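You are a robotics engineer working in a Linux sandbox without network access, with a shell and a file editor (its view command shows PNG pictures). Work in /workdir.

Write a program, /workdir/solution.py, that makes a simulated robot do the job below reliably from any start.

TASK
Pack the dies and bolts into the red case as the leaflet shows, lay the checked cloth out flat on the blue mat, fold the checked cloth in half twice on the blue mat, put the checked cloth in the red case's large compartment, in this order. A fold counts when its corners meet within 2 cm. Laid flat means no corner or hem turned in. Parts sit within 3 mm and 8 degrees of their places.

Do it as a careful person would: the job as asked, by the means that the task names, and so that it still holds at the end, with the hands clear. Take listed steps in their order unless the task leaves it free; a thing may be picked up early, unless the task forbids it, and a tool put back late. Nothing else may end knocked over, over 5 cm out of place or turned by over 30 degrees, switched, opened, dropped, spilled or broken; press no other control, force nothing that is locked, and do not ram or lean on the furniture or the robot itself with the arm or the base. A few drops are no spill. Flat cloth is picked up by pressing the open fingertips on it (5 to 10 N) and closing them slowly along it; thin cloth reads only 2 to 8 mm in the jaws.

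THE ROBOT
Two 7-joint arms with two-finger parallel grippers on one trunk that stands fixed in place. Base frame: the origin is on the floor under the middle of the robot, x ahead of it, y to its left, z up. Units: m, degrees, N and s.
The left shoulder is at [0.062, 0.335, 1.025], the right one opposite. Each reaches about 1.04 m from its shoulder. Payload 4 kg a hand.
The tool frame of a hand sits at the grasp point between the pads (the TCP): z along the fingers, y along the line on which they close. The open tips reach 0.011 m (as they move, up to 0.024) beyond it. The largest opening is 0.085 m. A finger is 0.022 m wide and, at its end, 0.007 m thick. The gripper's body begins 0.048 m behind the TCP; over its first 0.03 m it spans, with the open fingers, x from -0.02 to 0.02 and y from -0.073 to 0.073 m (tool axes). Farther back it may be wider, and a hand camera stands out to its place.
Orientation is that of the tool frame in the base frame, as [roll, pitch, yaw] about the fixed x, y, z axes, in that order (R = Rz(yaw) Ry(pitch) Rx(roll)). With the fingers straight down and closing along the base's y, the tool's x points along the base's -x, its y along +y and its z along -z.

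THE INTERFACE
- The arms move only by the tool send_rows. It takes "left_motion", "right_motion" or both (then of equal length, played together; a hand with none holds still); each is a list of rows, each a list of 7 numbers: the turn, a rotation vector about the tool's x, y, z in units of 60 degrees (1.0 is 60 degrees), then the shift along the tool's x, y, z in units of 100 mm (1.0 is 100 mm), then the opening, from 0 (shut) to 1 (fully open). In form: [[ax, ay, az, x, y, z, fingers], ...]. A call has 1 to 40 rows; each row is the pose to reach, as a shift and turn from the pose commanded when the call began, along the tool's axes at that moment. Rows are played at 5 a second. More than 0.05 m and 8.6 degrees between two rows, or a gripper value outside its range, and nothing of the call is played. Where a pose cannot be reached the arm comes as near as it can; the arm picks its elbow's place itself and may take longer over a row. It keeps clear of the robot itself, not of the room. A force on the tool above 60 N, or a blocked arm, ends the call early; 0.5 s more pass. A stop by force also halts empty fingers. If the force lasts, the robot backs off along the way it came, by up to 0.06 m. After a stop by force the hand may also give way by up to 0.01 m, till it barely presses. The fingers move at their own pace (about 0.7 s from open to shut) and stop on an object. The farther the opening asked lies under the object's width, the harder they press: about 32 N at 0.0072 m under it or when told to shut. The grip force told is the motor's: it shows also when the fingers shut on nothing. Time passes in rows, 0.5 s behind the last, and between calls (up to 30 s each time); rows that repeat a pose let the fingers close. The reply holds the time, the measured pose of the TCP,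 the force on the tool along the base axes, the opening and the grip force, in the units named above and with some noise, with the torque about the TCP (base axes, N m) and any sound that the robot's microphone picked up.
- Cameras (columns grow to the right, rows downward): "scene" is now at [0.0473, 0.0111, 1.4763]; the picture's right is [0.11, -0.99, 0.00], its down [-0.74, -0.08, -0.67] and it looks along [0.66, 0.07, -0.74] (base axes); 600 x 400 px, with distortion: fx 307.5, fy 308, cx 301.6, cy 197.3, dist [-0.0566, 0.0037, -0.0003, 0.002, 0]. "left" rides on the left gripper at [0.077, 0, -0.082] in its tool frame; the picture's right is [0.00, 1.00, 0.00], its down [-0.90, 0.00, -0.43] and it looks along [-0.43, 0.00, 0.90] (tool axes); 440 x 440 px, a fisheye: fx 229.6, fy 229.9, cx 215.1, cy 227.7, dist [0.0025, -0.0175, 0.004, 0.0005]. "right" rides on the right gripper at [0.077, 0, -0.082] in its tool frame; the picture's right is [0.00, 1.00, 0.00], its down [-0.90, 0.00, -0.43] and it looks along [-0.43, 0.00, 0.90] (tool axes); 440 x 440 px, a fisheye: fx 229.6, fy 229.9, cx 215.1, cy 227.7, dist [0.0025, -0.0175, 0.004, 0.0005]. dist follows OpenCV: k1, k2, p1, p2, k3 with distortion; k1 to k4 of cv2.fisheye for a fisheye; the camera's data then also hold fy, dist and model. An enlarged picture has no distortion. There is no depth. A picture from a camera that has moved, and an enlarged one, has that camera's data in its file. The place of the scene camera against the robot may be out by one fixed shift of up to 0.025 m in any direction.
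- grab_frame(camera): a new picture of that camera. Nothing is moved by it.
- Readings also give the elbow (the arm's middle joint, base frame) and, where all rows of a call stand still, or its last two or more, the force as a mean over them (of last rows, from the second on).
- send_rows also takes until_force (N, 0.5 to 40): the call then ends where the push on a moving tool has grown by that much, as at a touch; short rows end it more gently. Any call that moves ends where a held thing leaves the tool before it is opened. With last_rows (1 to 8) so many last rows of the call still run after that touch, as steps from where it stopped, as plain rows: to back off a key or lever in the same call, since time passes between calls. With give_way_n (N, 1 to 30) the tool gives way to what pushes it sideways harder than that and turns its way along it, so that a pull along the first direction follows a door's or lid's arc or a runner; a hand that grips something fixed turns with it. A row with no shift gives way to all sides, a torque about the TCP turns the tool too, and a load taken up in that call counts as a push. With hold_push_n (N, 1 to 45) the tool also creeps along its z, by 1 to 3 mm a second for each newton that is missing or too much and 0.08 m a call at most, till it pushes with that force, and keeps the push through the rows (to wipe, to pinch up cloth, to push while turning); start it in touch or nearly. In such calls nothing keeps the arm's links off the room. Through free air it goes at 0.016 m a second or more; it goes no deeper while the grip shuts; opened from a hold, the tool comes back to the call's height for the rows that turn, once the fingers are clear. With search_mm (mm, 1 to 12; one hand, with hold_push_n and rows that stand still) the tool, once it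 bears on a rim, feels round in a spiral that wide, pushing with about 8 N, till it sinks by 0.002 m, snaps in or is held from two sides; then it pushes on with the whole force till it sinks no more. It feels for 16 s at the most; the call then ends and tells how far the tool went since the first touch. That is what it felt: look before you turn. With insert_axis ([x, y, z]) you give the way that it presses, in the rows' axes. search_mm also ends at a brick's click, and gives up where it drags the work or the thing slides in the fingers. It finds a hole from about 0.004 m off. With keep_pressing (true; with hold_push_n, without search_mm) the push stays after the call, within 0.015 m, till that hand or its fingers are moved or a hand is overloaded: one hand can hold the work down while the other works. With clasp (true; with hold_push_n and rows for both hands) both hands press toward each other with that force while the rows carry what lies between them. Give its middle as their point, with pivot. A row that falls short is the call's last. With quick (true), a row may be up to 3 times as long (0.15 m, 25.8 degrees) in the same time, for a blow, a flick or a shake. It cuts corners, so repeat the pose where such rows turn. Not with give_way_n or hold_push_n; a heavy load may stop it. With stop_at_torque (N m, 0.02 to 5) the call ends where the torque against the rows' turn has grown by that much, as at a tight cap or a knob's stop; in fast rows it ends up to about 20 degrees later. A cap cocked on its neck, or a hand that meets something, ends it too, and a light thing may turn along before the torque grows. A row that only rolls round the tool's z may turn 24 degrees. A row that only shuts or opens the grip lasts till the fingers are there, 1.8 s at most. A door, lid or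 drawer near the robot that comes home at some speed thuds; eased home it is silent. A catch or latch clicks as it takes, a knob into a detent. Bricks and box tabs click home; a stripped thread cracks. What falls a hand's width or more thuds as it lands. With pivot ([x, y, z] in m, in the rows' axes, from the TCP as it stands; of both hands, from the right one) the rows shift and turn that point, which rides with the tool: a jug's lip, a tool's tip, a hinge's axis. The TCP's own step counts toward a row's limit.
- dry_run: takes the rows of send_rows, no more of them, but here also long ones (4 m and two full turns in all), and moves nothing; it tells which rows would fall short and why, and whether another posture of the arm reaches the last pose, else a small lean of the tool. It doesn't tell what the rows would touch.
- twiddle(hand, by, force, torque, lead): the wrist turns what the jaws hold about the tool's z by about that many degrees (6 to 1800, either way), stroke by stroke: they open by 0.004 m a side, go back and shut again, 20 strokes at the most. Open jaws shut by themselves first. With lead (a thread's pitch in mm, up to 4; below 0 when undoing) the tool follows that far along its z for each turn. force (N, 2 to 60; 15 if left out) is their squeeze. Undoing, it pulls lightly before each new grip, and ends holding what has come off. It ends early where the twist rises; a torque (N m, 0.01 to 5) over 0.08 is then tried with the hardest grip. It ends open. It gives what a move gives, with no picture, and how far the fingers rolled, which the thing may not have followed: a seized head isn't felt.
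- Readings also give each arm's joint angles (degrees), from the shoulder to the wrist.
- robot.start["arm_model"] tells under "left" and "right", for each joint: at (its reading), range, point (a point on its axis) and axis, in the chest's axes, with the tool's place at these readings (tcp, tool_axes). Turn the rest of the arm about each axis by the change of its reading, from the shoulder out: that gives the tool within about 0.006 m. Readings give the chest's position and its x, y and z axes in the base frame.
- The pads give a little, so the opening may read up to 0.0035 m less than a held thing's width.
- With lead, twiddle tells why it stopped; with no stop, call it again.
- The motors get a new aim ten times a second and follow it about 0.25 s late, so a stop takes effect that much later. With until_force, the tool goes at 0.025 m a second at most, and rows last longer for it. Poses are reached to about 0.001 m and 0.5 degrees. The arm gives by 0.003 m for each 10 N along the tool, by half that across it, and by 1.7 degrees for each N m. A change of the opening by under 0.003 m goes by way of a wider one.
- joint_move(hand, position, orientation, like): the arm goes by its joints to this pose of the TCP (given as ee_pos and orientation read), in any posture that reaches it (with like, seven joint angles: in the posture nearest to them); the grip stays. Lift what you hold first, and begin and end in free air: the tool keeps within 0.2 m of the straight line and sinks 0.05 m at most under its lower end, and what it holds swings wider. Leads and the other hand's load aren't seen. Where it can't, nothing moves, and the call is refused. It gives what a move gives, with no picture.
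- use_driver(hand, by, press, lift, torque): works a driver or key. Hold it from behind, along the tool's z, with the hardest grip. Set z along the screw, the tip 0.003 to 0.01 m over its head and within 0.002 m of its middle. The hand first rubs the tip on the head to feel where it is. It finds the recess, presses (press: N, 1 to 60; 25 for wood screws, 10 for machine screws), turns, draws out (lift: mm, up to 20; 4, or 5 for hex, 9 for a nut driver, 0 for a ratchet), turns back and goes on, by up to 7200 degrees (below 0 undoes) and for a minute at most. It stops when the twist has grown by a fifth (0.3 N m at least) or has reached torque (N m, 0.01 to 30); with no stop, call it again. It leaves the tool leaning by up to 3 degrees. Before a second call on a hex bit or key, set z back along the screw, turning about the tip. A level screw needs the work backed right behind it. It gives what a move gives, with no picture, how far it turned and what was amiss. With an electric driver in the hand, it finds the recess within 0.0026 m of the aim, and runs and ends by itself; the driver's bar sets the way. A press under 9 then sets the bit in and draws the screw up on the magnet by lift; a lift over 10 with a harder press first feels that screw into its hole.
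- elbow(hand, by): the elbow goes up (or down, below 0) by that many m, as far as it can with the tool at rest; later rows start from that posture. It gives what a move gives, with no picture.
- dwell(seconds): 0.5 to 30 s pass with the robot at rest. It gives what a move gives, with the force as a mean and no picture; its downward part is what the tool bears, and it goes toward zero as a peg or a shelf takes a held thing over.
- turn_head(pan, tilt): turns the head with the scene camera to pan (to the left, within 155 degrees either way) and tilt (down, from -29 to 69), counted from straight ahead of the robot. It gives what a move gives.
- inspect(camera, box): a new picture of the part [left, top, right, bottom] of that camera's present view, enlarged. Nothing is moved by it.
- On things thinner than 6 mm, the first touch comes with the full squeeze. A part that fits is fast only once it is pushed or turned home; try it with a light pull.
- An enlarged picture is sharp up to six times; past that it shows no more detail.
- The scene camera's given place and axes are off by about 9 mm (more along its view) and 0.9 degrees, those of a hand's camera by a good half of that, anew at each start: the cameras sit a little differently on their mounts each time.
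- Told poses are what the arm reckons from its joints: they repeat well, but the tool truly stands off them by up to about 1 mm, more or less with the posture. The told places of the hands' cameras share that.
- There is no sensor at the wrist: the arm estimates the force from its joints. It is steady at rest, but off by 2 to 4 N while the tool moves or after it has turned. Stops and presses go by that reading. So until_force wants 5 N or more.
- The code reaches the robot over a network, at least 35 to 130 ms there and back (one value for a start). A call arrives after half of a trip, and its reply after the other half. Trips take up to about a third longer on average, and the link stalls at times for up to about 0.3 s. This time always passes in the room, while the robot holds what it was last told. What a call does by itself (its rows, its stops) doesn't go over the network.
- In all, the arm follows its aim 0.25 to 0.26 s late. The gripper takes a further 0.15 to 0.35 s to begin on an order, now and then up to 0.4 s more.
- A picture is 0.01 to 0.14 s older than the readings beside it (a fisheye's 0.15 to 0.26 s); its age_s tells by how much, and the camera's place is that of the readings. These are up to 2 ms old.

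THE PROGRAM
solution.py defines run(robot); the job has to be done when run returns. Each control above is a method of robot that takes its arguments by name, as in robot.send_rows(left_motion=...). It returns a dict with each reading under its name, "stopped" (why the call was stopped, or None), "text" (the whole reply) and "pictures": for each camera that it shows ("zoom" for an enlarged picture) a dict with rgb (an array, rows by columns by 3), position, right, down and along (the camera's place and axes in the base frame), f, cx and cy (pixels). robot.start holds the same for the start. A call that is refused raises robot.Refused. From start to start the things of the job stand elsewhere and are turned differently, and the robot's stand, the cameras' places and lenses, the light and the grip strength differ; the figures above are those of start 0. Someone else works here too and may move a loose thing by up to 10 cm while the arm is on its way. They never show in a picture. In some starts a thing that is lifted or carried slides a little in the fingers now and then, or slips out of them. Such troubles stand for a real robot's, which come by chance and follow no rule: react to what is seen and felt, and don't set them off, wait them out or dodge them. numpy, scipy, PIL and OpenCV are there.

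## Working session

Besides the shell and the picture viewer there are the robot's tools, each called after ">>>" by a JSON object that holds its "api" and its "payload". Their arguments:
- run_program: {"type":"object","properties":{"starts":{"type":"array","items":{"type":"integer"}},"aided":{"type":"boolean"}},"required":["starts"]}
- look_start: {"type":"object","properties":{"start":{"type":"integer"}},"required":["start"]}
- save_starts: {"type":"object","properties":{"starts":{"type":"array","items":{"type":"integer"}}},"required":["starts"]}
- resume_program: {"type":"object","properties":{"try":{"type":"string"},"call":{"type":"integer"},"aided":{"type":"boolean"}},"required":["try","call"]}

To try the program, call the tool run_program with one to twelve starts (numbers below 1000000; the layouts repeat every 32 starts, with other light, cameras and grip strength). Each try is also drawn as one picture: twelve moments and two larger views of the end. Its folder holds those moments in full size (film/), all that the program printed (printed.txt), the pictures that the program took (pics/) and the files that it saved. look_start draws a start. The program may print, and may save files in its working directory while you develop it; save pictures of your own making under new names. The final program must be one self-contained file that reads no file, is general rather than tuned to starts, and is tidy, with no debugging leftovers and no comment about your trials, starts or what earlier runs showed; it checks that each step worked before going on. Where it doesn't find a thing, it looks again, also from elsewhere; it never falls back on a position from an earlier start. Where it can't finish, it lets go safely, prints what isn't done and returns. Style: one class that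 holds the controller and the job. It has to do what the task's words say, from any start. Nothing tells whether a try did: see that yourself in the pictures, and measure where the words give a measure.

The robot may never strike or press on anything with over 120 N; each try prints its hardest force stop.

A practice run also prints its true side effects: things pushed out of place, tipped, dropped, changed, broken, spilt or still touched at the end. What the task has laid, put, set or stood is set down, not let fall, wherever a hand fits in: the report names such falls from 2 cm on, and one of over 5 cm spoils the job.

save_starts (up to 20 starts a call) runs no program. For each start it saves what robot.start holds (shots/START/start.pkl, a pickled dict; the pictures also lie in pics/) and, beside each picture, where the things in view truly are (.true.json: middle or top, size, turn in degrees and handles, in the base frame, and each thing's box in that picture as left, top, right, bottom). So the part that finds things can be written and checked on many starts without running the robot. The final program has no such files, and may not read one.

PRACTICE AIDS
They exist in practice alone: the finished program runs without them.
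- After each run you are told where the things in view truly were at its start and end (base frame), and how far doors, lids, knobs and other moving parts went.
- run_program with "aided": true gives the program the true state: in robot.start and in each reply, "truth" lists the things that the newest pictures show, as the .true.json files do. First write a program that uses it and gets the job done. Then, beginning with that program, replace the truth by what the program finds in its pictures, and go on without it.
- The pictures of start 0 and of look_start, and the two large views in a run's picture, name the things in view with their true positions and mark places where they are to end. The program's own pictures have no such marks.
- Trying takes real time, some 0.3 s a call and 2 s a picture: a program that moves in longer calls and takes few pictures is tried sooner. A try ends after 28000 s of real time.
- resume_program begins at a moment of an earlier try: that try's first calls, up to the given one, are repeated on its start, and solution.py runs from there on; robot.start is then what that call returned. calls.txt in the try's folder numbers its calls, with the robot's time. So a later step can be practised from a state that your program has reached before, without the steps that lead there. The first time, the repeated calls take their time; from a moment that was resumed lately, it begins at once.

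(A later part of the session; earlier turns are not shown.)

```bash
cd /workdir; cat > tools/cs.py <<'EOF'
import sys,re,glob,ast,numpy as np
for d in sorted(glob.glob(f'/workdir/runs/{sys.argv[1]}*'),key=lambda d:int(d.split('start')[1])):
    o=[]
    L=open(d+'/log.txt').read().splitlines()
    for l in L:
        n=l.split(' ')[0][1:]
        if 'hold_push' in l and 'search' not in l: o.append('w'+'/'.join('%.1f'%(1000*float(x)) for x in re.findall(r' w([\d.]+)',l)))
        elif '] CLOTH' in l:
            m=re.search(r'CLOTH (\S+) (\[\[.*\]\]) \(?([\d.]*)',l);C=np.array(ast.literal_eval(m[2]))*1000
            D=sorted((np.linalg.norm((C[i]-C[j])[:2]),np.linalg.norm(C[i]-C[j])) for i in range(4) for j in range(i))
            o.append(f'|#{n} {m[3]}'+''.join(' <%.0f,%.0f>'%x for x in D if x[0]<60 and fold))
        elif '] flaw' in l: o.append('f%.0f'%(1000*float(l.split()[-1])))
        elif '] PAIR' in l: o.append('p%.2f'%float(l.split()[4])); fold=False
        elif '] SPAN' in l: o.append('s%.0f'%(1000*float(l.split()[4]))+('!' if re.search(r'0\.0[,\]]|0\.000',l) else ''))
        elif '] FOLD' in l: o.append('FOLD'); fold=True
        elif '] VAR' in l: o.append('V'+l.split('VAR')[1])
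        elif 'Error' in l and not l.startswith(' '): o.append(l[:90])
        elif 'stopped' in l and 'as much as was asked' not in l: o.append(f'(#{n} '+l[l.index('stopped'):][15:75]+')')
        elif n=='1': fold=False
    print(d.split('/')[-1],' '.join(o),[l for l in L if l.startswith('[')][-1].split(']')[0])
EOF
python3 tools/cs.py 015
```

```text
015_start0 (#22 3 (left hand): the arm was blocked (upper arm on something o) w40.0 (#25 4 (left hand): the arm was blocked; the commanded pose is no) |#27 0.31 w2.8 |#35 0.23 f206 p0.68 w2.3/7.6 [40 122s 228r
015_start1 w41.0 [26 63s 78r
015_start3 (#23 and): the force on the tool passed its limit at 60 N (the re) w5.9 |#31 0.37 f168 p0.17 w7.3/8.4 s200 |#41 0.29 f232 p0.15 w8.4/4.5 s211 |#50 0.49 f178 p1.00 w4.5/2.0 s249 |#59 0.88 f35 p1.00 w2.0/4.5 s247 |#68 0.87 f34 p1.00 w1.7/2.0 s236 |#77 0.87 f39 p1.00 w2.0/3.1 s241 |#86 0.88 f37 p1.00 w2.0/2.0 s248 |#95 0.9 f35 p1.00 w2.0/3.1 s236 RuntimeError: the cloth does not come to lie flat [102 345s 822r
015_start4 w6.4 |#25 0.23 f206 p0.24 w22.1/20.7 |#31 0.14 w0.0 |#37 0.12 w0.0 |#43 0.12 w0.0 |#49 0.11 w0.0 |#55 0.11 w1.6 |#62 0.23 w0.0 |#68 0.11 w0.0 RuntimeError: the cloth does not come to lie flat [72 226s 600r
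015_start6 w8.1 |#29 0.29 f194 p0.44 w1.6/3.2 s267 |#38 0.39 f176 p0.93 w2.3/13.3 s170 |#47 0.64 f118 p1.00 w2.0/0.0 |#53 0.62 f113 p1.00 w2.0/3.2 s234 |#62 0.89 f37 p1.00 w4.4/2.0 s243 |#71 0.85 f42 p1.00 w2.0/4.4 s237 |#81 0.88 f42 p1.00 w3.2/1.6 s252 |#90 0.88 f40 p1.00 w2.0/4.4 s242 RuntimeError: the cloth does not come to lie flat [97 318s 844r
015_start8 (#18 12 (left hand): the arm was blocked (upper arm on something ) w2.7 |#31 0.27 f197 p0.24 w5.7/1.9 s90 |#41 0.46 f152 p0.98 w4.1/1.9 s235 |#51 0.4 f187 w1.6 |#58 0.41 f166 p0.93 w1.6/0.0 |#64 0.41 f162 p0.91 w1.9/1.9 s216 |#75 0.72 f80 p1.00 w1.6/1.9 s251 |#84 0.87 f39 p1.00 w1.6/1.6 s216 |#93 0.89 f37 p1.00 w1.9/4.3 s252 RuntimeError: the cloth does not come to lie flat [100 317s 850r
015_start11 w8.8 |#25 0.26 f200 p0.73 w1.6/2.0 s268 |#34 0.42 f174 w2.4 |#41 0.29 f190 p0.55 w2.0/1.6 s263 |#50 0.75 f75 p0.70 w4.4/4.4 s220 |#59 0.87 f46 p1.00 w3.2/4.0 s232 |#68 0.85 f50 p1.00 w1.6/4.8 s252 |#77 0.87 f47 p1.00 w5.2/2.0 s247 |#86 0.86 f48 p0.70 w2.0/5.2 s218 RuntimeError: the cloth does not come to lie flat [93 300s 801r
015_start13 w7.3 |#26 0.24 f205 p0.84 w0.0/1.5 |#32 0.23 f205 p0.84 w1.5/5.3 s197 |#41 0.51 f211 p0.85 w1.5/3.5 s239 |#50 0.64 f123 p0.99 w1.5/2.4 s243 |#59 0.86 f41 p1.00 w3.3/1.5 s250 |#68 0.88 f37 p1.00 w1.5/2.0 s242 |#77 0.87 f50 p1.00 w4.4/1.5 s249 |#86 0.88 f38 p1.00 w2.0/1.5 s237 RuntimeError: the cloth does not come to lie flat [93 308s 755r
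015_start15 w1.9 |#27 0.34 f179 p0.65 w6.5/2.4 s268 |#36 0.4 f162 p0.70 w6.5/2.4 (#39 2 (left hand): the held thing left the tool; the commanded p) |#42 0.4 f162 p0.70 w3.2/5.1 s174 |#51 0.34 f190 p0.72 w1.9/1.9 s205 |#60 0.74 f74 p0.70 w1.9/1.9 s212 |#69 0.84 f57 p1.00 w1.9/2.7 s245 |#78 0.89 f35 p0.98 w1.9/1.9 s230 |#87 0.87 f31 p1.00 w1.9/1.9 s244 RuntimeError: the cloth does not come to lie flat [94 307s 821r
015_start17 (#18 8 (left hand): the arm was blocked (upper arm on something o) w8.0 |#30 0.31 f183 p0.45 w5.9/2.1 s110 |#39 0.68 f111 p0.50 w5.3/2.1 s128 |#48 0.6 f123 p0.57 w2.8/0.0 |#54 0.59 f113 p0.67 w1.8/3.2 s124 |#63 0.53 f153 p0.51 w2.1/5.9 s141 |#72 0.6 f120 p0.65 w2.1/4.9 s140 |#81 0.56 f120 p0.88 w2.1/3.2 s143 |#90 0.64 f114 p0.63 w2.1/0.0 RuntimeError: the cloth does not come to lie flat [94 303s 754r
```

```bash
cd /workdir && ls && ls src exp tools runs | head -120 && wc -l src/*.py && cat src/00_head.py src/05_helpers.py
```

```text
exp
pics
runs
shots
solution.py
src
start0
tools
view
exp:
base.py
dev.py
e1.py
e10.py
e2.py
e3.py
e4.py
e5.py
e6.py
e7.py
e8.py
e9.py
eb.py

runs:
003_start0
004_start0
005_start10
005_start19
005_start25
006_start0
006_start12
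006_start13
006_start19
006_start2
006_start4
006_start7
006_start9
007_start7
008_start7
009_start7
010_start7
011_start7
012_start7
013_start7
014_start7
015_start0
015_start1
015_start11
015_start13
015_start15
015_start17
015_start3
015_start4
015_start6
015_start8

src:
00_head.py
05_helpers.py
10_arm.py
20_vision.py
40_cloth.py

tools:
build.py
case_ba.py
common.py
core.py
cs.py
ed.py
elb.py
fake.py
last.sh
ld.py
lg.sh
mont.py
ov.py
t1.py
t2.py
t3.py
tab.py
tab2.py
tab3.py
   54 src/00_head.py
  126 src/05_helpers.py
  249 src/10_arm.py
  194 src/20_vision.py
  354 src/40_cloth.py
  977 total
"""Packs the die set into the red case, then spreads, folds and stows the checked cloth.

Places are given in the table frame: its origin lies on the table top under the middle of
the blue mat, x points away from the robot, y to the left and z up.  A hand's pose is the
vector (x, y, z, heading, pitch, roll, gap): the camera's side of the hand faces the
heading, the fingers lean toward it by the pitch, and the gap is the opening asked for.
"""

import itertools
from collections import namedtuple

import cv2
import numpy as np
from scipy import ndimage
from scipy.optimize import least_squares
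from scipy.spatial.transform import Rotation

HANDS = ("left", "right")
X, Y, Z, HEADING, PITCH, ROLL, GAP = range(7)
UP = np.array([0.0, 0.0, 1.0])
OPEN = 0.085
FINGER_WIDTH = 0.022
USUAL_TABLE_HEIGHT = 0.74
MAT_HALF = np.array([0.183, 0.178])
MAT_TOP = 0.002

# Balls that cover a hand, in its tool frame: x, y, y per unit of gap, z, z per unit of the
# fingertips' reach, radius.  The first FINGER_BALLS of them are the fingers' ends.
HAND_BALLS = np.array(
    [(x, side * 0.004, side * 0.5, z, 1, 0.005) for side in (-1, 1)
     for x in (-0.007, 0, 0.007) for z in (-0.004, -0.013)]
    + [(x, side * 0.007, side * 0.5, z, 1, 0.008) for side in (-1, 1)
       for x in (-0.005, 0.005) for z in (-0.024, -0.035)]
    + [ball for side in (-1, 1) for ball in (
        (0, side * 0.014, side * 0.5, -0.050, 1, 0.016),
        (0, side * 0.030, side * 0.35, -0.056, 0.5, 0.020),
        (0, side * 0.042, side * 0.15, -0.072, 0, 0.020),
        (0.055, side * 0.028, 0, -0.155, 0, 0.026))]
    + [(0, 0, 0, -0.075, 0, 0.032), (0, 0, 0, -0.11, 0, 0.043), (0, 0, 0, -0.16, 0, 0.047),
       (0, 0, 0, -0.21, 0, 0.047), (0, 0, 0, -0.26, 0, 0.05), (0.079, 0, 0, -0.093, 0, 0.028)])
FINGER_BALLS = 20
ARM_RADII = np.concatenate([HAND_BALLS[:, -1], np.full(6, 0.06)])

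CLOTH_SIDE = 0.267
PINCH_GAP = 0.03
MAP_STEP = 0.001
MAP_HALF = MAT_HALF - 0.004

# A tip of the cloth's outline: where it is, the heading into the cloth, the angle between
# its sides, and whether it is one of the cloth's own corners.
Tip = namedtuple("Tip", "point inward angle corner")
# The cloth as seen on the mat: maps of how deep a spot lies within it and of its red
# lines, its outline (anticlockwise), its area and its tips.
Cloth = namedtuple("Cloth", "depth lines outline area tips")

def direction(degrees):
    """Level unit vectors (x, y) for headings."""
    angle = np.radians(degrees)
    return np.stack([np.cos(angle), np.sin(angle)], axis=-1)


def bearing(vector):
    """Headings of level vectors."""
    vector = np.asarray(vector)
    return np.degrees(np.arctan2(vector[..., 1], vector[..., 0]))


def wrap(degrees, period=360.0):
    """Angles brought within half a period of zero."""
    return (degrees + period / 2) % period - period / 2


def length(vector):
    return np.linalg.norm(vector, axis=-1)


def unit(vector):
    return vector / np.maximum(length(vector), 1e-12)[..., None]


def turned(points, degrees):
    """Level points turned about the origin."""
    cos, sin = direction(degrees)
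    return np.asarray(points) @ np.array([[cos, sin], [-sin, cos]])


def at_height(points, z):
    """Level points given a height."""
    points = np.asarray(points, float)
    return np.stack(np.broadcast_arrays(points[..., 0], points[..., 1], z), axis=-1)


def combinations(*values):
    """Every combination of the given values, one to a row."""
    return np.array(list(itertools.product(*values)), float)


def tool_axes(pose):
    """The tool's axes (columns) of a pose, or of rows of poses."""
    angles = np.stack([180 + pose[..., ROLL], -pose[..., PITCH], pose[..., HEADING]], axis=-1)
    return Rotation.from_euler("xyz", angles, degrees=True).as_matrix()


def poses_from(places, rotations, gap):
    """Rows of poses from TCP places and the tool's rotations."""
    roll, pitch, heading = rotations.as_euler("xyz", degrees=True).T
    return np.column_stack([places, heading, -pitch, wrap(roll - 180), np.full(len(places), gap)])


def changed(pose, by=(0, 0, 0), z=None, gap=None):
    """A copy of a pose (or rows of poses): shifted, at another height or with another gap."""
    pose = np.array(pose, float)
    pose[..., :3] += by
    if z is not None:
        pose[..., Z] = z
    if gap is not None:
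        pose[..., GAP] = gap
    return pose


def tip_reach(gap):
    """How far the fingertips stand beyond the TCP: they swing on links as they open."""
    return np.sqrt(0.0572 ** 2 - (gap / 2 - 0.006) ** 2) - 0.0332


def sample(image, pixels):
    """Image values at fractional pixels (column, row); NaN outside the image."""
    flat = np.nan_to_num(pixels.reshape(-1, 2), nan=-9).astype(np.float32)
    rows = np.pad(flat, ((0, -len(flat) % 1024), (0, 0))).reshape(-1, 1024, 2)
    values = cv2.remap(image, rows, None, cv2.INTER_LINEAR, borderValue=(np.nan,) * 4)
    depth = image.shape[2:]
    return values.reshape(-1, *depth)[:len(flat)].reshape(pixels.shape[:-1] + depth)


def blueness(rgb):
    return (rgb[..., 2] - rgb[..., 0]) / (rgb[..., 2] + rgb[..., 0] + 12)


def redness(rgb):
    return (rgb[..., 0] - rgb[..., 1]) / (rgb[..., 0] + rgb[..., 1] + 12)


def is_mat(rgb):
    return (blueness(rgb) > 0.19) & (rgb[..., 2] > 1.1 * rgb[..., 1])


def disc(radius):
    return cv2.getStructuringElement(cv2.MORPH_ELLIPSE, (2 * radius + 1, 2 * radius + 1))


def largest_patch(mask):
    """The largest connected part of a mask."""
    labels, count = ndimage.label(mask)
    return labels == 1 + np.argmax(np.bincount(labels.ravel())[1:]) if count else mask > 0


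def level_grid(centre, half, step):
    """Level points that cover a rectangle: x grows along the rows' index, y along the columns'."""
    spans = [np.arange(-h, h + step / 2, step) for h in np.broadcast_to(half, 2)]
    return np.stack(np.meshgrid(*spans, indexing="ij"), axis=-1) + np.asarray(centre)[:2]


def on_map(image, points):
    """The values of a map of the mat at level points; zero off the mat."""
    return np.nan_to_num(sample(image, ((points + MAP_HALF) / MAP_STEP)[..., ::-1]))


def touching(points, headings, pitches, rolls, gap):
    """Rows of poses in which the lowest edge of the fingertips is at the points."""
    poses = np.column_stack(np.broadcast_arrays(0, 0, 0, headings, pitches, rolls, gap))
    axes = tool_axes(poses)
    heel = -0.01 * np.clip(poses[:, PITCH, None] / 10, -1, 1)
    poses[:, :3] = points - axes[:, :, 2] * tip_reach(gap) - axes[:, :, 0] * heel
    return poses


def fingertips(pose):
    """Where the lowest edge of the fingertips is in a pose."""
    return pose[:3] - touching(np.zeros(3), *pose[HEADING:])[0, :3]
```

```bash
cd /workdir && cat src/10_arm.py
```

```text
class DieSetJob:
    """The controller of the two arms, and the job that they do."""

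    def __init__(self, robot):
        self.robot = robot
        self.readings = dict(robot.start)
        self.arm_model = robot.start["arm_model"]
        self.gap = dict.fromkeys(HANDS, OPEN)
        # The table frame (x, y, z, heading) in the base frame, as each arm and the head see it.
        self.frame = {name: np.array([0, 0, USUAL_TABLE_HEIGHT, 0]) for name in (*HANDS, "scene")}
        # How each camera truly sits on its mount: a shift and a turn in the camera's own axes.
        self.mount = {name: np.zeros(6) for name in self.frame}
        self.first_pictures = {name: self.prepare(robot.start["pictures"][name], name)
                               for name in self.frame}
        self.lens = {hand: self.camera_on_tool(hand) for hand in HANDS}
        self.table_ends = [-np.inf, np.inf]
        self.near_hand, self.far_hand = HANDS
        self.rest = {}
        self.case = None
        self.loose = []
        self.packed = {}
        self.heap = np.zeros((0, 2))
        self.lifted_by = []
        self.chance = np.random.default_rng(0)

    # ------------------------------------------------------------------ readings

    def call(self, control, **arguments):
        reply = getattr(self.robot, control)(**arguments)
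        self.readings.update(reply)
        return reply

    def to_table(self, name, point, axes):
        """A base-frame point and axes, as told for an arm or camera, in the table frame."""
        turn = Rotation.from_euler("z", -self.frame[name][3], degrees=True).as_matrix()
        return turn @ (np.asarray(point) - self.frame[name][:3]), turn @ axes

    def joints(self, hand):
        return np.array(self.readings[hand + "_joint angles"], float)

    def width(self, hand):
        return self.readings[hand + "_gripper_width"]

    def shoulder(self, hand):
        point = np.add(self.readings["chest position"], self.arm_model[hand]["point"][1])
        return self.to_table(hand, point, np.eye(3))[0]

    def outward(self, hand, points):
        """The heading from the hand's shoulder to points."""
        return bearing(np.asarray(points)[..., :2] - self.shoulder(hand)[:2])

    def handedness(self, hand):
        """+1 where the arm's first and last joints count to the left, else -1."""
        return np.sign(self.arm_model[hand]["axis"][0][2])

    def pose(self, hand):
        """The hand's measured pose; its heading counts on as the wrist is wound."""
        place = self.to_table(hand, self.readings[hand + "_ee_pos"], np.eye(3))[0]
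        roll, pitch, yaw = self.readings[hand + "_orientation"]
        wound = self.outward(hand, place) + 0.5 * self.handedness(hand) * self.joints(hand)[6]
        heading = wound + wrap(yaw - self.frame[hand][3] - wound)
        return np.array([*place, heading, -pitch, wrap(roll - 180), self.gap[hand]])

    def other(self, hand):
        return HANDS[1 - HANDS.index(hand)]

    # ------------------------------------------------------------------ the arms' model

    def chain(self, hand, joints):
        """For rows of joint angles: the joints' points and axes, the TCP and the tool's axes."""
        model = self.arm_model[hand]
        shift, turn = self.to_table(hand, self.readings["chest position"], np.eye(3))
        turn = np.tile(turn, (len(joints), 1, 1))
        points, axes = [], []
        for point, axis, angles in zip(np.array(model["point"]), unit(np.array(model["axis"])),
                                       np.radians(joints - model["at"]).T):
            points.append(turn @ point + shift)
            axes.append(turn @ axis)
            turn = turn @ Rotation.from_rotvec(angles[:, None] * axis).as_matrix()
            shift = points[-1] - turn @ point
        return (np.stack(points, 1), np.stack(axes, 1), turn @ model["tcp"] + shift,
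                turn @ np.transpose(model["tool_axes"]))

    def follow(self, hand, joints, poses, rounds, swivels=True):
        """Joint angles that reach the poses by the least change, as the arm itself picks them.

        Also tells which of them get there, with some play left in every joint."""
        goal_axes = tool_axes(poses)
        for _ in range(rounds):
            points, axes, tcp, tool = self.chain(hand, joints)
            twist = Rotation.from_matrix(goal_axes @ tool.transpose(0, 2, 1)).as_rotvec()
            error = np.concatenate([poses[..., :3] - tcp, 0.3 * twist], axis=1)
            effect = np.concatenate([np.cross(axes, tcp[:, None] - points), 0.3 * axes], axis=2)
            effect[:, 2] *= swivels
            square = effect.transpose(0, 2, 1) @ effect + 2e-5 * np.eye(6)
            step = np.degrees(effect @ np.linalg.solve(square, error[..., None]))[..., 0]
            joints = joints + step / np.maximum(1, np.abs(step).max(1, keepdims=True) / 20)
        low, high = np.transpose(self.arm_model[hand]["range"])
        play = np.minimum(joints - low, high - joints).min(1)
        return joints, (length(error) < 0.002) & (play > 6) & (joints[:, 3] > 15)

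    def postures(self, hand, poses, swivel=0.0):
        """Elbow-up joint angles for rows of poses, and which poses are within reach."""
        out = self.outward(hand, poses[:, :3] - 0.3 * tool_axes(poses)[:, :, 2])
        sign = self.handedness(hand)
        seeds = np.stack(np.broadcast_arrays(
            sign * (out + self.frame[hand][3]) + 0.6 * swivel, 35.0, swivel, 80.0, -0.6 * swivel,
            60.0, sign * wrap(poses[:, HEADING] - out)), axis=1)
        return self.follow(hand, seeds, poses, 14, swivels=False)

    def hand_balls(self, poses):
        """The middles of the balls that cover a hand, for rows of poses."""
        x, y, y_by_gap, z, z_by_reach, _ = HAND_BALLS.T
        gap = poses[:, GAP, None]
        local = np.stack(np.broadcast_arrays(x, y + y_by_gap * gap,
                                             z + z_by_reach * tip_reach(gap)), axis=-1)
        return poses[:, None, :3] + local @ tool_axes(poses).transpose(0, 2, 1)

    def arm_balls(self, hand, joints, poses):
        """The middles of the balls that cover the hand, and the forearm from the elbow on."""
        points = self.chain(hand, joints)[0]
        forearm = np.linspace(points[:, 3], points[:, 5], 6, axis=1)
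        return np.concatenate([self.hand_balls(poses), forearm], axis=1)

    def room_clearance(self, balls):
        """Room left to walls at the table's ends, to the table, and to the leaflet's stand."""
        x, y, z = np.moveaxis(balls, -1, 0)
        sides = np.minimum(y - self.table_ends[0], self.table_ends[1] - y)
        behind = MAT_HALF[0] + 0.04 + 0.45 * z - x
        return np.minimum((np.minimum(sides, behind) - ARM_RADII).min(-1),
                          (z - ARM_RADII + 0.012)[..., FINGER_BALLS:].min(-1))

    def arms_clearance(self, balls, others):
        """Room left between two arms, each given by the middles of its balls."""
        radii = ARM_RADII[FINGER_BALLS:]
        gaps = length(balls[..., FINGER_BALLS:, None, :] - others[..., None, FINGER_BALLS:, :])
        return (gaps - radii[:, None] - radii).min((-1, -2))

    def usable(self, hand, poses, margin=0.012):
        """Which of the poses the hand can take, clear of the room and with a well-bent wrist."""
        joints, reached = self.postures(hand, poses)
        clear = self.room_clearance(self.arm_balls(hand, joints, poses)) > margin
        bent = (joints[:, 3] > 30) & (joints[:, 5] > 12)
        return reached & clear & bent & (np.abs(joints[:, 6]) < 158)

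    def sweep(self, hand, joints, path):
        """From each of several postures: the arm's balls along a path, and the least room left."""
        swept, least = [], np.full(len(joints), np.inf)
        for pose in path:
            poses = np.tile(pose, (len(joints), 1))
            joints, reached = self.follow(hand, joints, poses, 3)
            swept.append(self.arm_balls(hand, joints, poses))
            elbow = np.abs(swept[-1][:, -6, Y, None] - self.table_ends).min(1) - ARM_RADII[-6] - 0.02
            room = np.minimum(self.room_clearance(swept[-1]), elbow)
            least = np.minimum(least, np.where(reached, room, -0.1))
        return np.array(swept), least

    def rehearse(self, ways):
        """The postures in which the arms best set out on their ways, and the room they then keep.

        An elbow drifts as its hand moves, so it may have to be swivelled beforehand."""
        paths, swivels = self.paths(ways, 0.045), np.arange(-45.0, 46, 15)
        starts, swept, merits = [], [], []
        for hand in HANDS:
            now = self.pose(hand)
            postures, reached = self.postures(hand, np.tile(now, (len(swivels), 1)), swivels)
            starts.append(np.vstack([self.joints(hand), postures[reached & (hand in ways)]]))
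            effort = np.abs(starts[-1] - starts[-1][0]).max(1)
            balls, room = self.sweep(hand, starts[-1], paths.get(hand, [now]))
            swept.append(balls)
            merits.append(np.minimum(room, 0.004) - 2e-5 * effort - 0.002 * (effort > 0))
        apart = self.arms_clearance(swept[0][:, :, None], swept[1][:, None]).min(0)
        merit = merits[0][:, None] + merits[1] + np.minimum(apart, 0.004)
        best = np.unravel_index(np.argmax(merit), merit.shape)
        return merit[best], {hand: joints[index] for hand, joints, index in zip(HANDS, starts, best) if index}

    # ------------------------------------------------------------------ moving

    def unwound(self, hand, pose, before):
        """The pose with its heading counted the way that the wrist can get there."""
        pose = np.array(pose, float)
        small_turn = abs(wrap(pose[HEADING] - before[HEADING])) < 20
        middle = before[HEADING] if small_turn else self.outward(hand, pose)
        pose[HEADING] = middle + wrap(pose[HEADING] - middle)
        return pose

    def paths(self, ways, step):
        """Cuts each hand's way (a list of poses) into rows, the hands keeping in step."""
        paths = {hand: [self.pose(hand)] for hand in ways}
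        for goals in zip(*ways.values()):
            goals = {hand: self.unwound(hand, goal, paths[hand][-1])
                     for hand, goal in zip(ways, goals)}
            moves = np.abs([goal - paths[hand][-1] for hand, goal in goals.items()])
            turns = np.hypot(moves[:, HEADING] + moves[:, ROLL], moves[:, PITCH])
            count = int(np.ceil(max(length(moves[:, :3]).max() / step, turns.max() / 8, 1)))
            for hand, goal in goals.items():
                rows = np.linspace(paths[hand][-1], goal, count + 1)[1:]
                paths[hand].extend(changed(rows, gap=goal[GAP]))
        return {hand: np.array(path[1:]) for hand, path in paths.items()}

    def move(self, ways, step=0.045, **options):
        """Moves hands straight from pose to pose; returns why they stopped early, or None."""
        paths = self.paths(ways, step)
        for first in range(0, max(map(len, paths.values())), 40):
            motions = {}
            for hand, path in paths.items():
                now, rows = self.pose(hand), path[first:first + 40]
                axes = tool_axes(now)
                turns = Rotation.from_matrix(axes.T @ tool_axes(rows)).as_rotvec(degrees=True)
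                motions[hand + "_motion"] = np.column_stack([
                    turns / 60, (rows[:, :3] - now[:3]) @ axes / 0.1,
                    np.clip(rows[:, GAP] / OPEN, 0, 1)]).tolist()
                self.gap[hand] = rows[-1, GAP]
            stopped = self.call("send_rows", **motions, **options)["stopped"]
            if stopped:
                return stopped
        return None

    def swing_to(self, hand, pose, joints):
        """Takes the arm to a pose by its joints, ending in the given posture."""
        frame = self.frame[hand]
        position = at_height(turned(pose[:2], frame[3]), pose[Z]) + frame[:3]
        orientation = wrap(np.array([180 + pose[ROLL], -pose[PITCH], pose[HEADING] + frame[3]]))
        self.call("joint_move", hand=hand, position=position.tolist(),
                  orientation=orientation.tolist(), like=joints.tolist())

    def go(self, *alternatives, step=0.045):
        """Moves hands along the first of some alternative ways that leaves room, or else the best."""
        rehearsed = []
        for ways in alternatives:
            rehearsed.append((*self.rehearse(ways), ways))
            if rehearsed[-1][0] > 0.011:
                break
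        _, postures, ways = max(rehearsed, key=lambda result: result[0])
        for hand, joints in postures.items():
            self.swing_to(hand, self.pose(hand), joints)
        return self.move(ways, step)

    def travel(self, goals, height=0.11):
        """Takes hands to their goals above the things on the table, together or in turn."""
        def way(hand, waits):
            now, goal = self.pose(hand), goals[hand]
            up, over = (changed(pose, z=max(pose[Z], height)) for pose in (now, goal))
            return [up, *{None: [], True: [up], False: [over]}[waits], over, goal, goal]

        in_turn = [{hand: way(hand, hand == last) for hand in goals} for last in goals]
        return self.go({hand: way(hand, None) for hand in goals}, *in_turn[:2 * len(goals) - 2])
```

```bash
cd /workdir && cat src/20_vision.py
```

```text
    # ------------------------------------------------------------------ cameras

    def prepare(self, picture, camera):
        return dict(picture, camera=camera, rgb=np.asarray(picture["rgb"], np.float32))

    def camera_pose(self, picture):
        """Where the camera of a picture truly stood, and its axes (right, down, along)."""
        axes = np.column_stack([picture["right"], picture["down"], picture["along"]])
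        place, axes = self.to_table(picture["camera"], picture["position"], axes)
        return self.remount(picture["camera"], place, axes)

    def remount(self, camera, place, axes):
        mount = self.mount[camera]
        return place + axes @ mount[:3], axes @ Rotation.from_rotvec(mount[3:]).as_matrix()

    def camera_on_tool(self, hand):
        """The told place and axes of a hand's camera in the tool frame."""
        place, axes = self.camera_pose(self.first_pictures[hand])
        pose = self.pose(hand)
        return (place - pose[:3]) @ tool_axes(pose), tool_axes(pose).T @ axes

    def project(self, picture, points, camera_pose=None):
        """The pixels (column, row) at which points show in a picture."""
        place, axes = camera_pose or self.camera_pose(picture)
        seen = (points - place) @ axes
        if picture.get("model") == "fisheye":
            off_axis = np.maximum(length(seen[..., :2]), 1e-9)
            angle = np.minimum(np.arctan2(off_axis, seen[..., 2]), 1.5)
            bent = angle * np.polyval([*picture["dist"][::-1], 1], angle ** 2)
            flat = seen[..., :2] * (bent / off_axis)[..., None]
        else:
            flat = seen[..., :2] / np.maximum(seen[..., 2:], 1e-3)
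            if "dist" in picture:
                k1, k2, _, _, k3 = picture["dist"]
                flat = flat * np.polyval([k3, k2, k1, 1], np.minimum(length(flat), 1.6) ** 2)[..., None]
        focus = (picture["f"], picture.get("fy", picture["f"]))
        return flat * focus + (picture["cx"], picture["cy"])

    def colours(self, picture, points):
        return sample(picture["rgb"], self.project(picture, points))

    def photograph(self, camera):
        return self.prepare(self.call("grab_frame", camera=camera)["pictures"][camera], camera)

    def enlarge(self, hand, points):
        """An enlarged picture, from a hand's camera, of the space around the given points."""
        pose, (place, axes) = self.pose(hand), self.lens[hand]
        camera = self.remount(hand, pose[:3] + tool_axes(pose) @ place, tool_axes(pose) @ axes)
        whole = self.first_pictures[hand]
        pixels = self.project(whole, points.reshape(-1, 3), camera)
        size = np.array(whole["rgb"].shape[1::-1])
        low = np.clip(pixels.min(0), 0, size - 40)
        box = np.concatenate([low, np.clip(pixels.max(0), low + 40, size)]).round().astype(int)
        reply = self.call("inspect", camera=hand, box=box.tolist())
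        return self.prepare(reply["pictures"]["zoom"], hand)

    def viewpoint(self, hand, target, radius, distance, turn=0.0, slant=0.0):
        """A pose from which the camera sees a disc on the table past the open fingers.

        It comes as near as the arm allows to the wished turn of the hand from the arm's
        direction, and to the wished slant of the line of sight from the vertical."""
        turns, slants = combinations(np.arange(-120, 121, 15), np.arange(-15, 61, 5)).T
        lens_tilt = np.degrees(np.arcsin(-self.lens[hand][1][0, 2]))
        tilt = lens_tilt + min(11 - np.degrees(np.arctan2(radius, distance)), 0)
        sight = (Rotation.from_euler("z", self.outward(hand, target), degrees=True)
                 * Rotation.from_euler("y", -slants[:, None], degrees=True))
        tool = (sight * Rotation.from_euler("z", turns[:, None], degrees=True)
                * Rotation.from_euler("xy", (180, -tilt), degrees=True))
        places = at_height(target, 0) + sight.apply(UP) * distance - tool.apply(self.lens[hand][0])
        poses = poses_from(places, tool, OPEN)
        cost = 0.3 * np.abs(turns - turn) + np.abs(slants - slant)
        good = self.usable(hand, poses, 0.03) & (poses[:, Z] > 0.09) & (poses[:, PITCH] < 70)
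        if not good.any():
            raise RuntimeError(f"the {hand} hand finds no place to look from")
        return poses[good][np.argmin(cost[good])]

    # ------------------------------------------------------------------ the workplace

    def find_mat(self, pictures):
        """Sets the table frame roughly from the blue patch in the pictures, if it is there."""
        step = 0.005
        ground = level_grid((0.5, 0), (0.7, 1.0), step)
        for frame in self.frame.values():
            frame[:] = 0, 0, USUAL_TABLE_HEIGHT, 0
        blue = np.any([is_mat(self.colours(p, at_height(ground, 0))) for p in pictures], axis=0)
        patch = largest_patch(cv2.morphologyEx(blue.astype(np.uint8), cv2.MORPH_OPEN, disc(2)))
        if patch.sum() * step ** 2 < 2.4 * MAT_HALF.prod():
            return False
        centre, sides, angle = cv2.minAreaRect(ground[patch].astype(np.float32))
        heading = bearing(centre) + wrap(angle - bearing(centre), 90)
        for frame in self.frame.values():
            frame[:] = *centre, USUAL_TABLE_HEIGHT, heading
        return bool(np.abs(np.array(sides) - MAT_HALF.sum()).max() < 0.07)

    def find_table_ends(self, pictures):
        """Finds where the table top's colour ends to either side: a wall may stand there."""
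        step = 0.004
        for index, side in enumerate((-1, 1)):
            strip = level_grid((-0.03, MAT_HALF[1] + 0.33), (0.15, 0.32), step) * (1, side)
            ends = []
            for picture in pictures:
                rgb = self.colours(picture, at_height(strip, 0))
                tint = np.where(rgb.max(-1) > 50, redness(rgb), np.nan)
                drop = np.nan_to_num(tint[:, :-6] - tint[:, 6:])
                share = ((drop > 0.04) & (tint[:, :-6] < 0.12) & (tint[:, 6:] < -0.01)).mean(0)
                wide = np.flatnonzero(share > 0.6)
                if len(wide):
                    ends.append(abs(strip[0, int(wide[wide < wide[0] + 8].mean()) + 3, 1]))
            if ends:
                self.table_ends[index] = side * np.median(ends)

    def mat_edges(self, picture, reach):
        """Points on the mat's edges, the edges' directions, and the pixels where they show."""
        outward = np.repeat(direction(np.arange(4) * 90.0), 40, axis=0)
        along = turned(outward, 90)
        points = (outward + along * np.tile(np.linspace(-0.93, 0.93, 40), 4)[:, None]) * MAT_HALF
        offsets = np.linspace(-reach, reach, 61)
        lines = at_height(points[:, None] + outward[:, None] * offsets[:, None], MAT_TOP)
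        rgb = self.colours(picture, lines)
        blue = np.nan_to_num(rgb[..., 2] - rgb[..., 0])
        inner, outer = np.median(blue[:, :12], axis=1), np.median(blue[:, -12:], axis=1)
        share = (blue - outer[:, None]) / np.maximum(inner - outer, 1)[:, None]
        edge = (np.clip(2 * share - 0.5, 0, 1).sum(1) - 30.5) * (offsets[1] - offsets[0])
        good = (is_mat(rgb[:, :12]).all(1) & ~is_mat(rgb[:, -12:]).any(1)
                & (rgb[:, -12:].min((1, 2)) > 0.7 * rgb[:, 0, 1]))
        pixels = self.project(picture, at_height(points + outward * edge[:, None], MAT_TOP))
        return points[good], along[good], pixels[good]

    def calibrate(self, hand, pictures):
        """Fits the table frame and the camera's seat to the mat's edges in the pictures."""
        def misfit(values):
            self.frame[hand], self.mount[hand] = values[:4], values[4:10]
            errors = [values[4:7] / 0.02, values[7:10] / 0.03, values[10:] / 0.5]
            for picture, (points, along, pixels) in zip(pictures, edges):
                here = self.project(picture, at_height(points, MAT_TOP))
                ahead = self.project(picture, at_height(points + 0.002 * along, MAT_TOP))
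                errors.append(((pixels - here) * turned(unit(ahead - here), 90)).sum(1) + values[10])
            return np.concatenate(errors)

        values = np.concatenate([self.frame[hand], self.mount[hand], [0]])
        for reach in (0.04, 0.02, 0.01, 0.008):
            edges = [self.mat_edges(picture, reach) for picture in pictures]
            values = least_squares(misfit, values, loss="soft_l1", f_scale=0.3, x_scale="jac").x
            errors = misfit(values)
        if len(errors) < 150 or np.median(np.abs(errors)) > 0.6:
            raise RuntimeError(f"the {hand} camera's pictures of the mat do not agree")
        return errors

    def off_walls(self, pose):
        """The pose moved so far from the walls that the hand can turn right round."""
        pose = np.array(pose, float)
        pose[Y] = np.clip(pose[Y], self.table_ends[0] + 0.15, self.table_ends[1] - 0.15)
        return pose

    def resting_pose(self, hand):
        """A pose on the hand's own side in which the arm is out of the other one's way."""
        shoulder = self.shoulder(hand)
        aside = 0.12 * np.sign(shoulder[Y] - self.shoulder(self.other(hand))[Y])
        return self.off_walls([shoulder[X] + 0.38, shoulder[Y] + aside, 0.2, 0, 0, 0, OPEN])

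    def find_workplace(self):
        """Finds the mat and the walls, brings the arms into working posture, and calibrates."""
        pictures = list(self.first_pictures.values())
        pan, tilt = self.readings["head pan, tilt"]
        for turn in (25, -25, 60, -60, None):
            if self.find_mat(pictures):
                break
            if turn is None:
                raise RuntimeError("the blue mat is not to be seen")
            self.call("turn_head", pan=pan + turn, tilt=tilt)
            pictures.append(self.photograph("scene"))
        self.find_table_ends(pictures)
        self.near_hand, self.far_hand = sorted(HANDS, key=lambda h: length(self.shoulder(h)[:2]))
        for hand in (self.far_hand, self.near_hand):
            pose = self.pose(hand)
            if self.off_walls(pose)[Y] != pose[Y]:
                self.move({hand: [self.off_walls(pose)]})
            self.rest[hand] = self.resting_pose(hand)
            self.swing_to(hand, self.rest[hand], self.postures(hand, self.rest[hand][None])[0][0])
        for hand in (self.far_hand, self.near_hand):
            views = [self.first_pictures[hand]]
            for distance, turn, slant in ((0.27, -75, 0), (0.33, 0, 40), (0.27, 75, 0)):
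                self.take_turn(hand, self.viewpoint(hand, np.zeros(2), 0.15, distance, turn, slant))
                views.append(self.photograph(hand))
            self.calibrate(hand, views)
        self.find_table_ends(views)

    def take_turn(self, hand, goal, height=0.11):
        """Takes one hand to a pose, the other one having made room."""
        other = self.other(hand)
        if length(self.pose(other)[:3] - self.rest[other][:3]) > 0.05:
            self.travel({other: self.rest[other]})
        return self.travel({hand: goal}, height)
```

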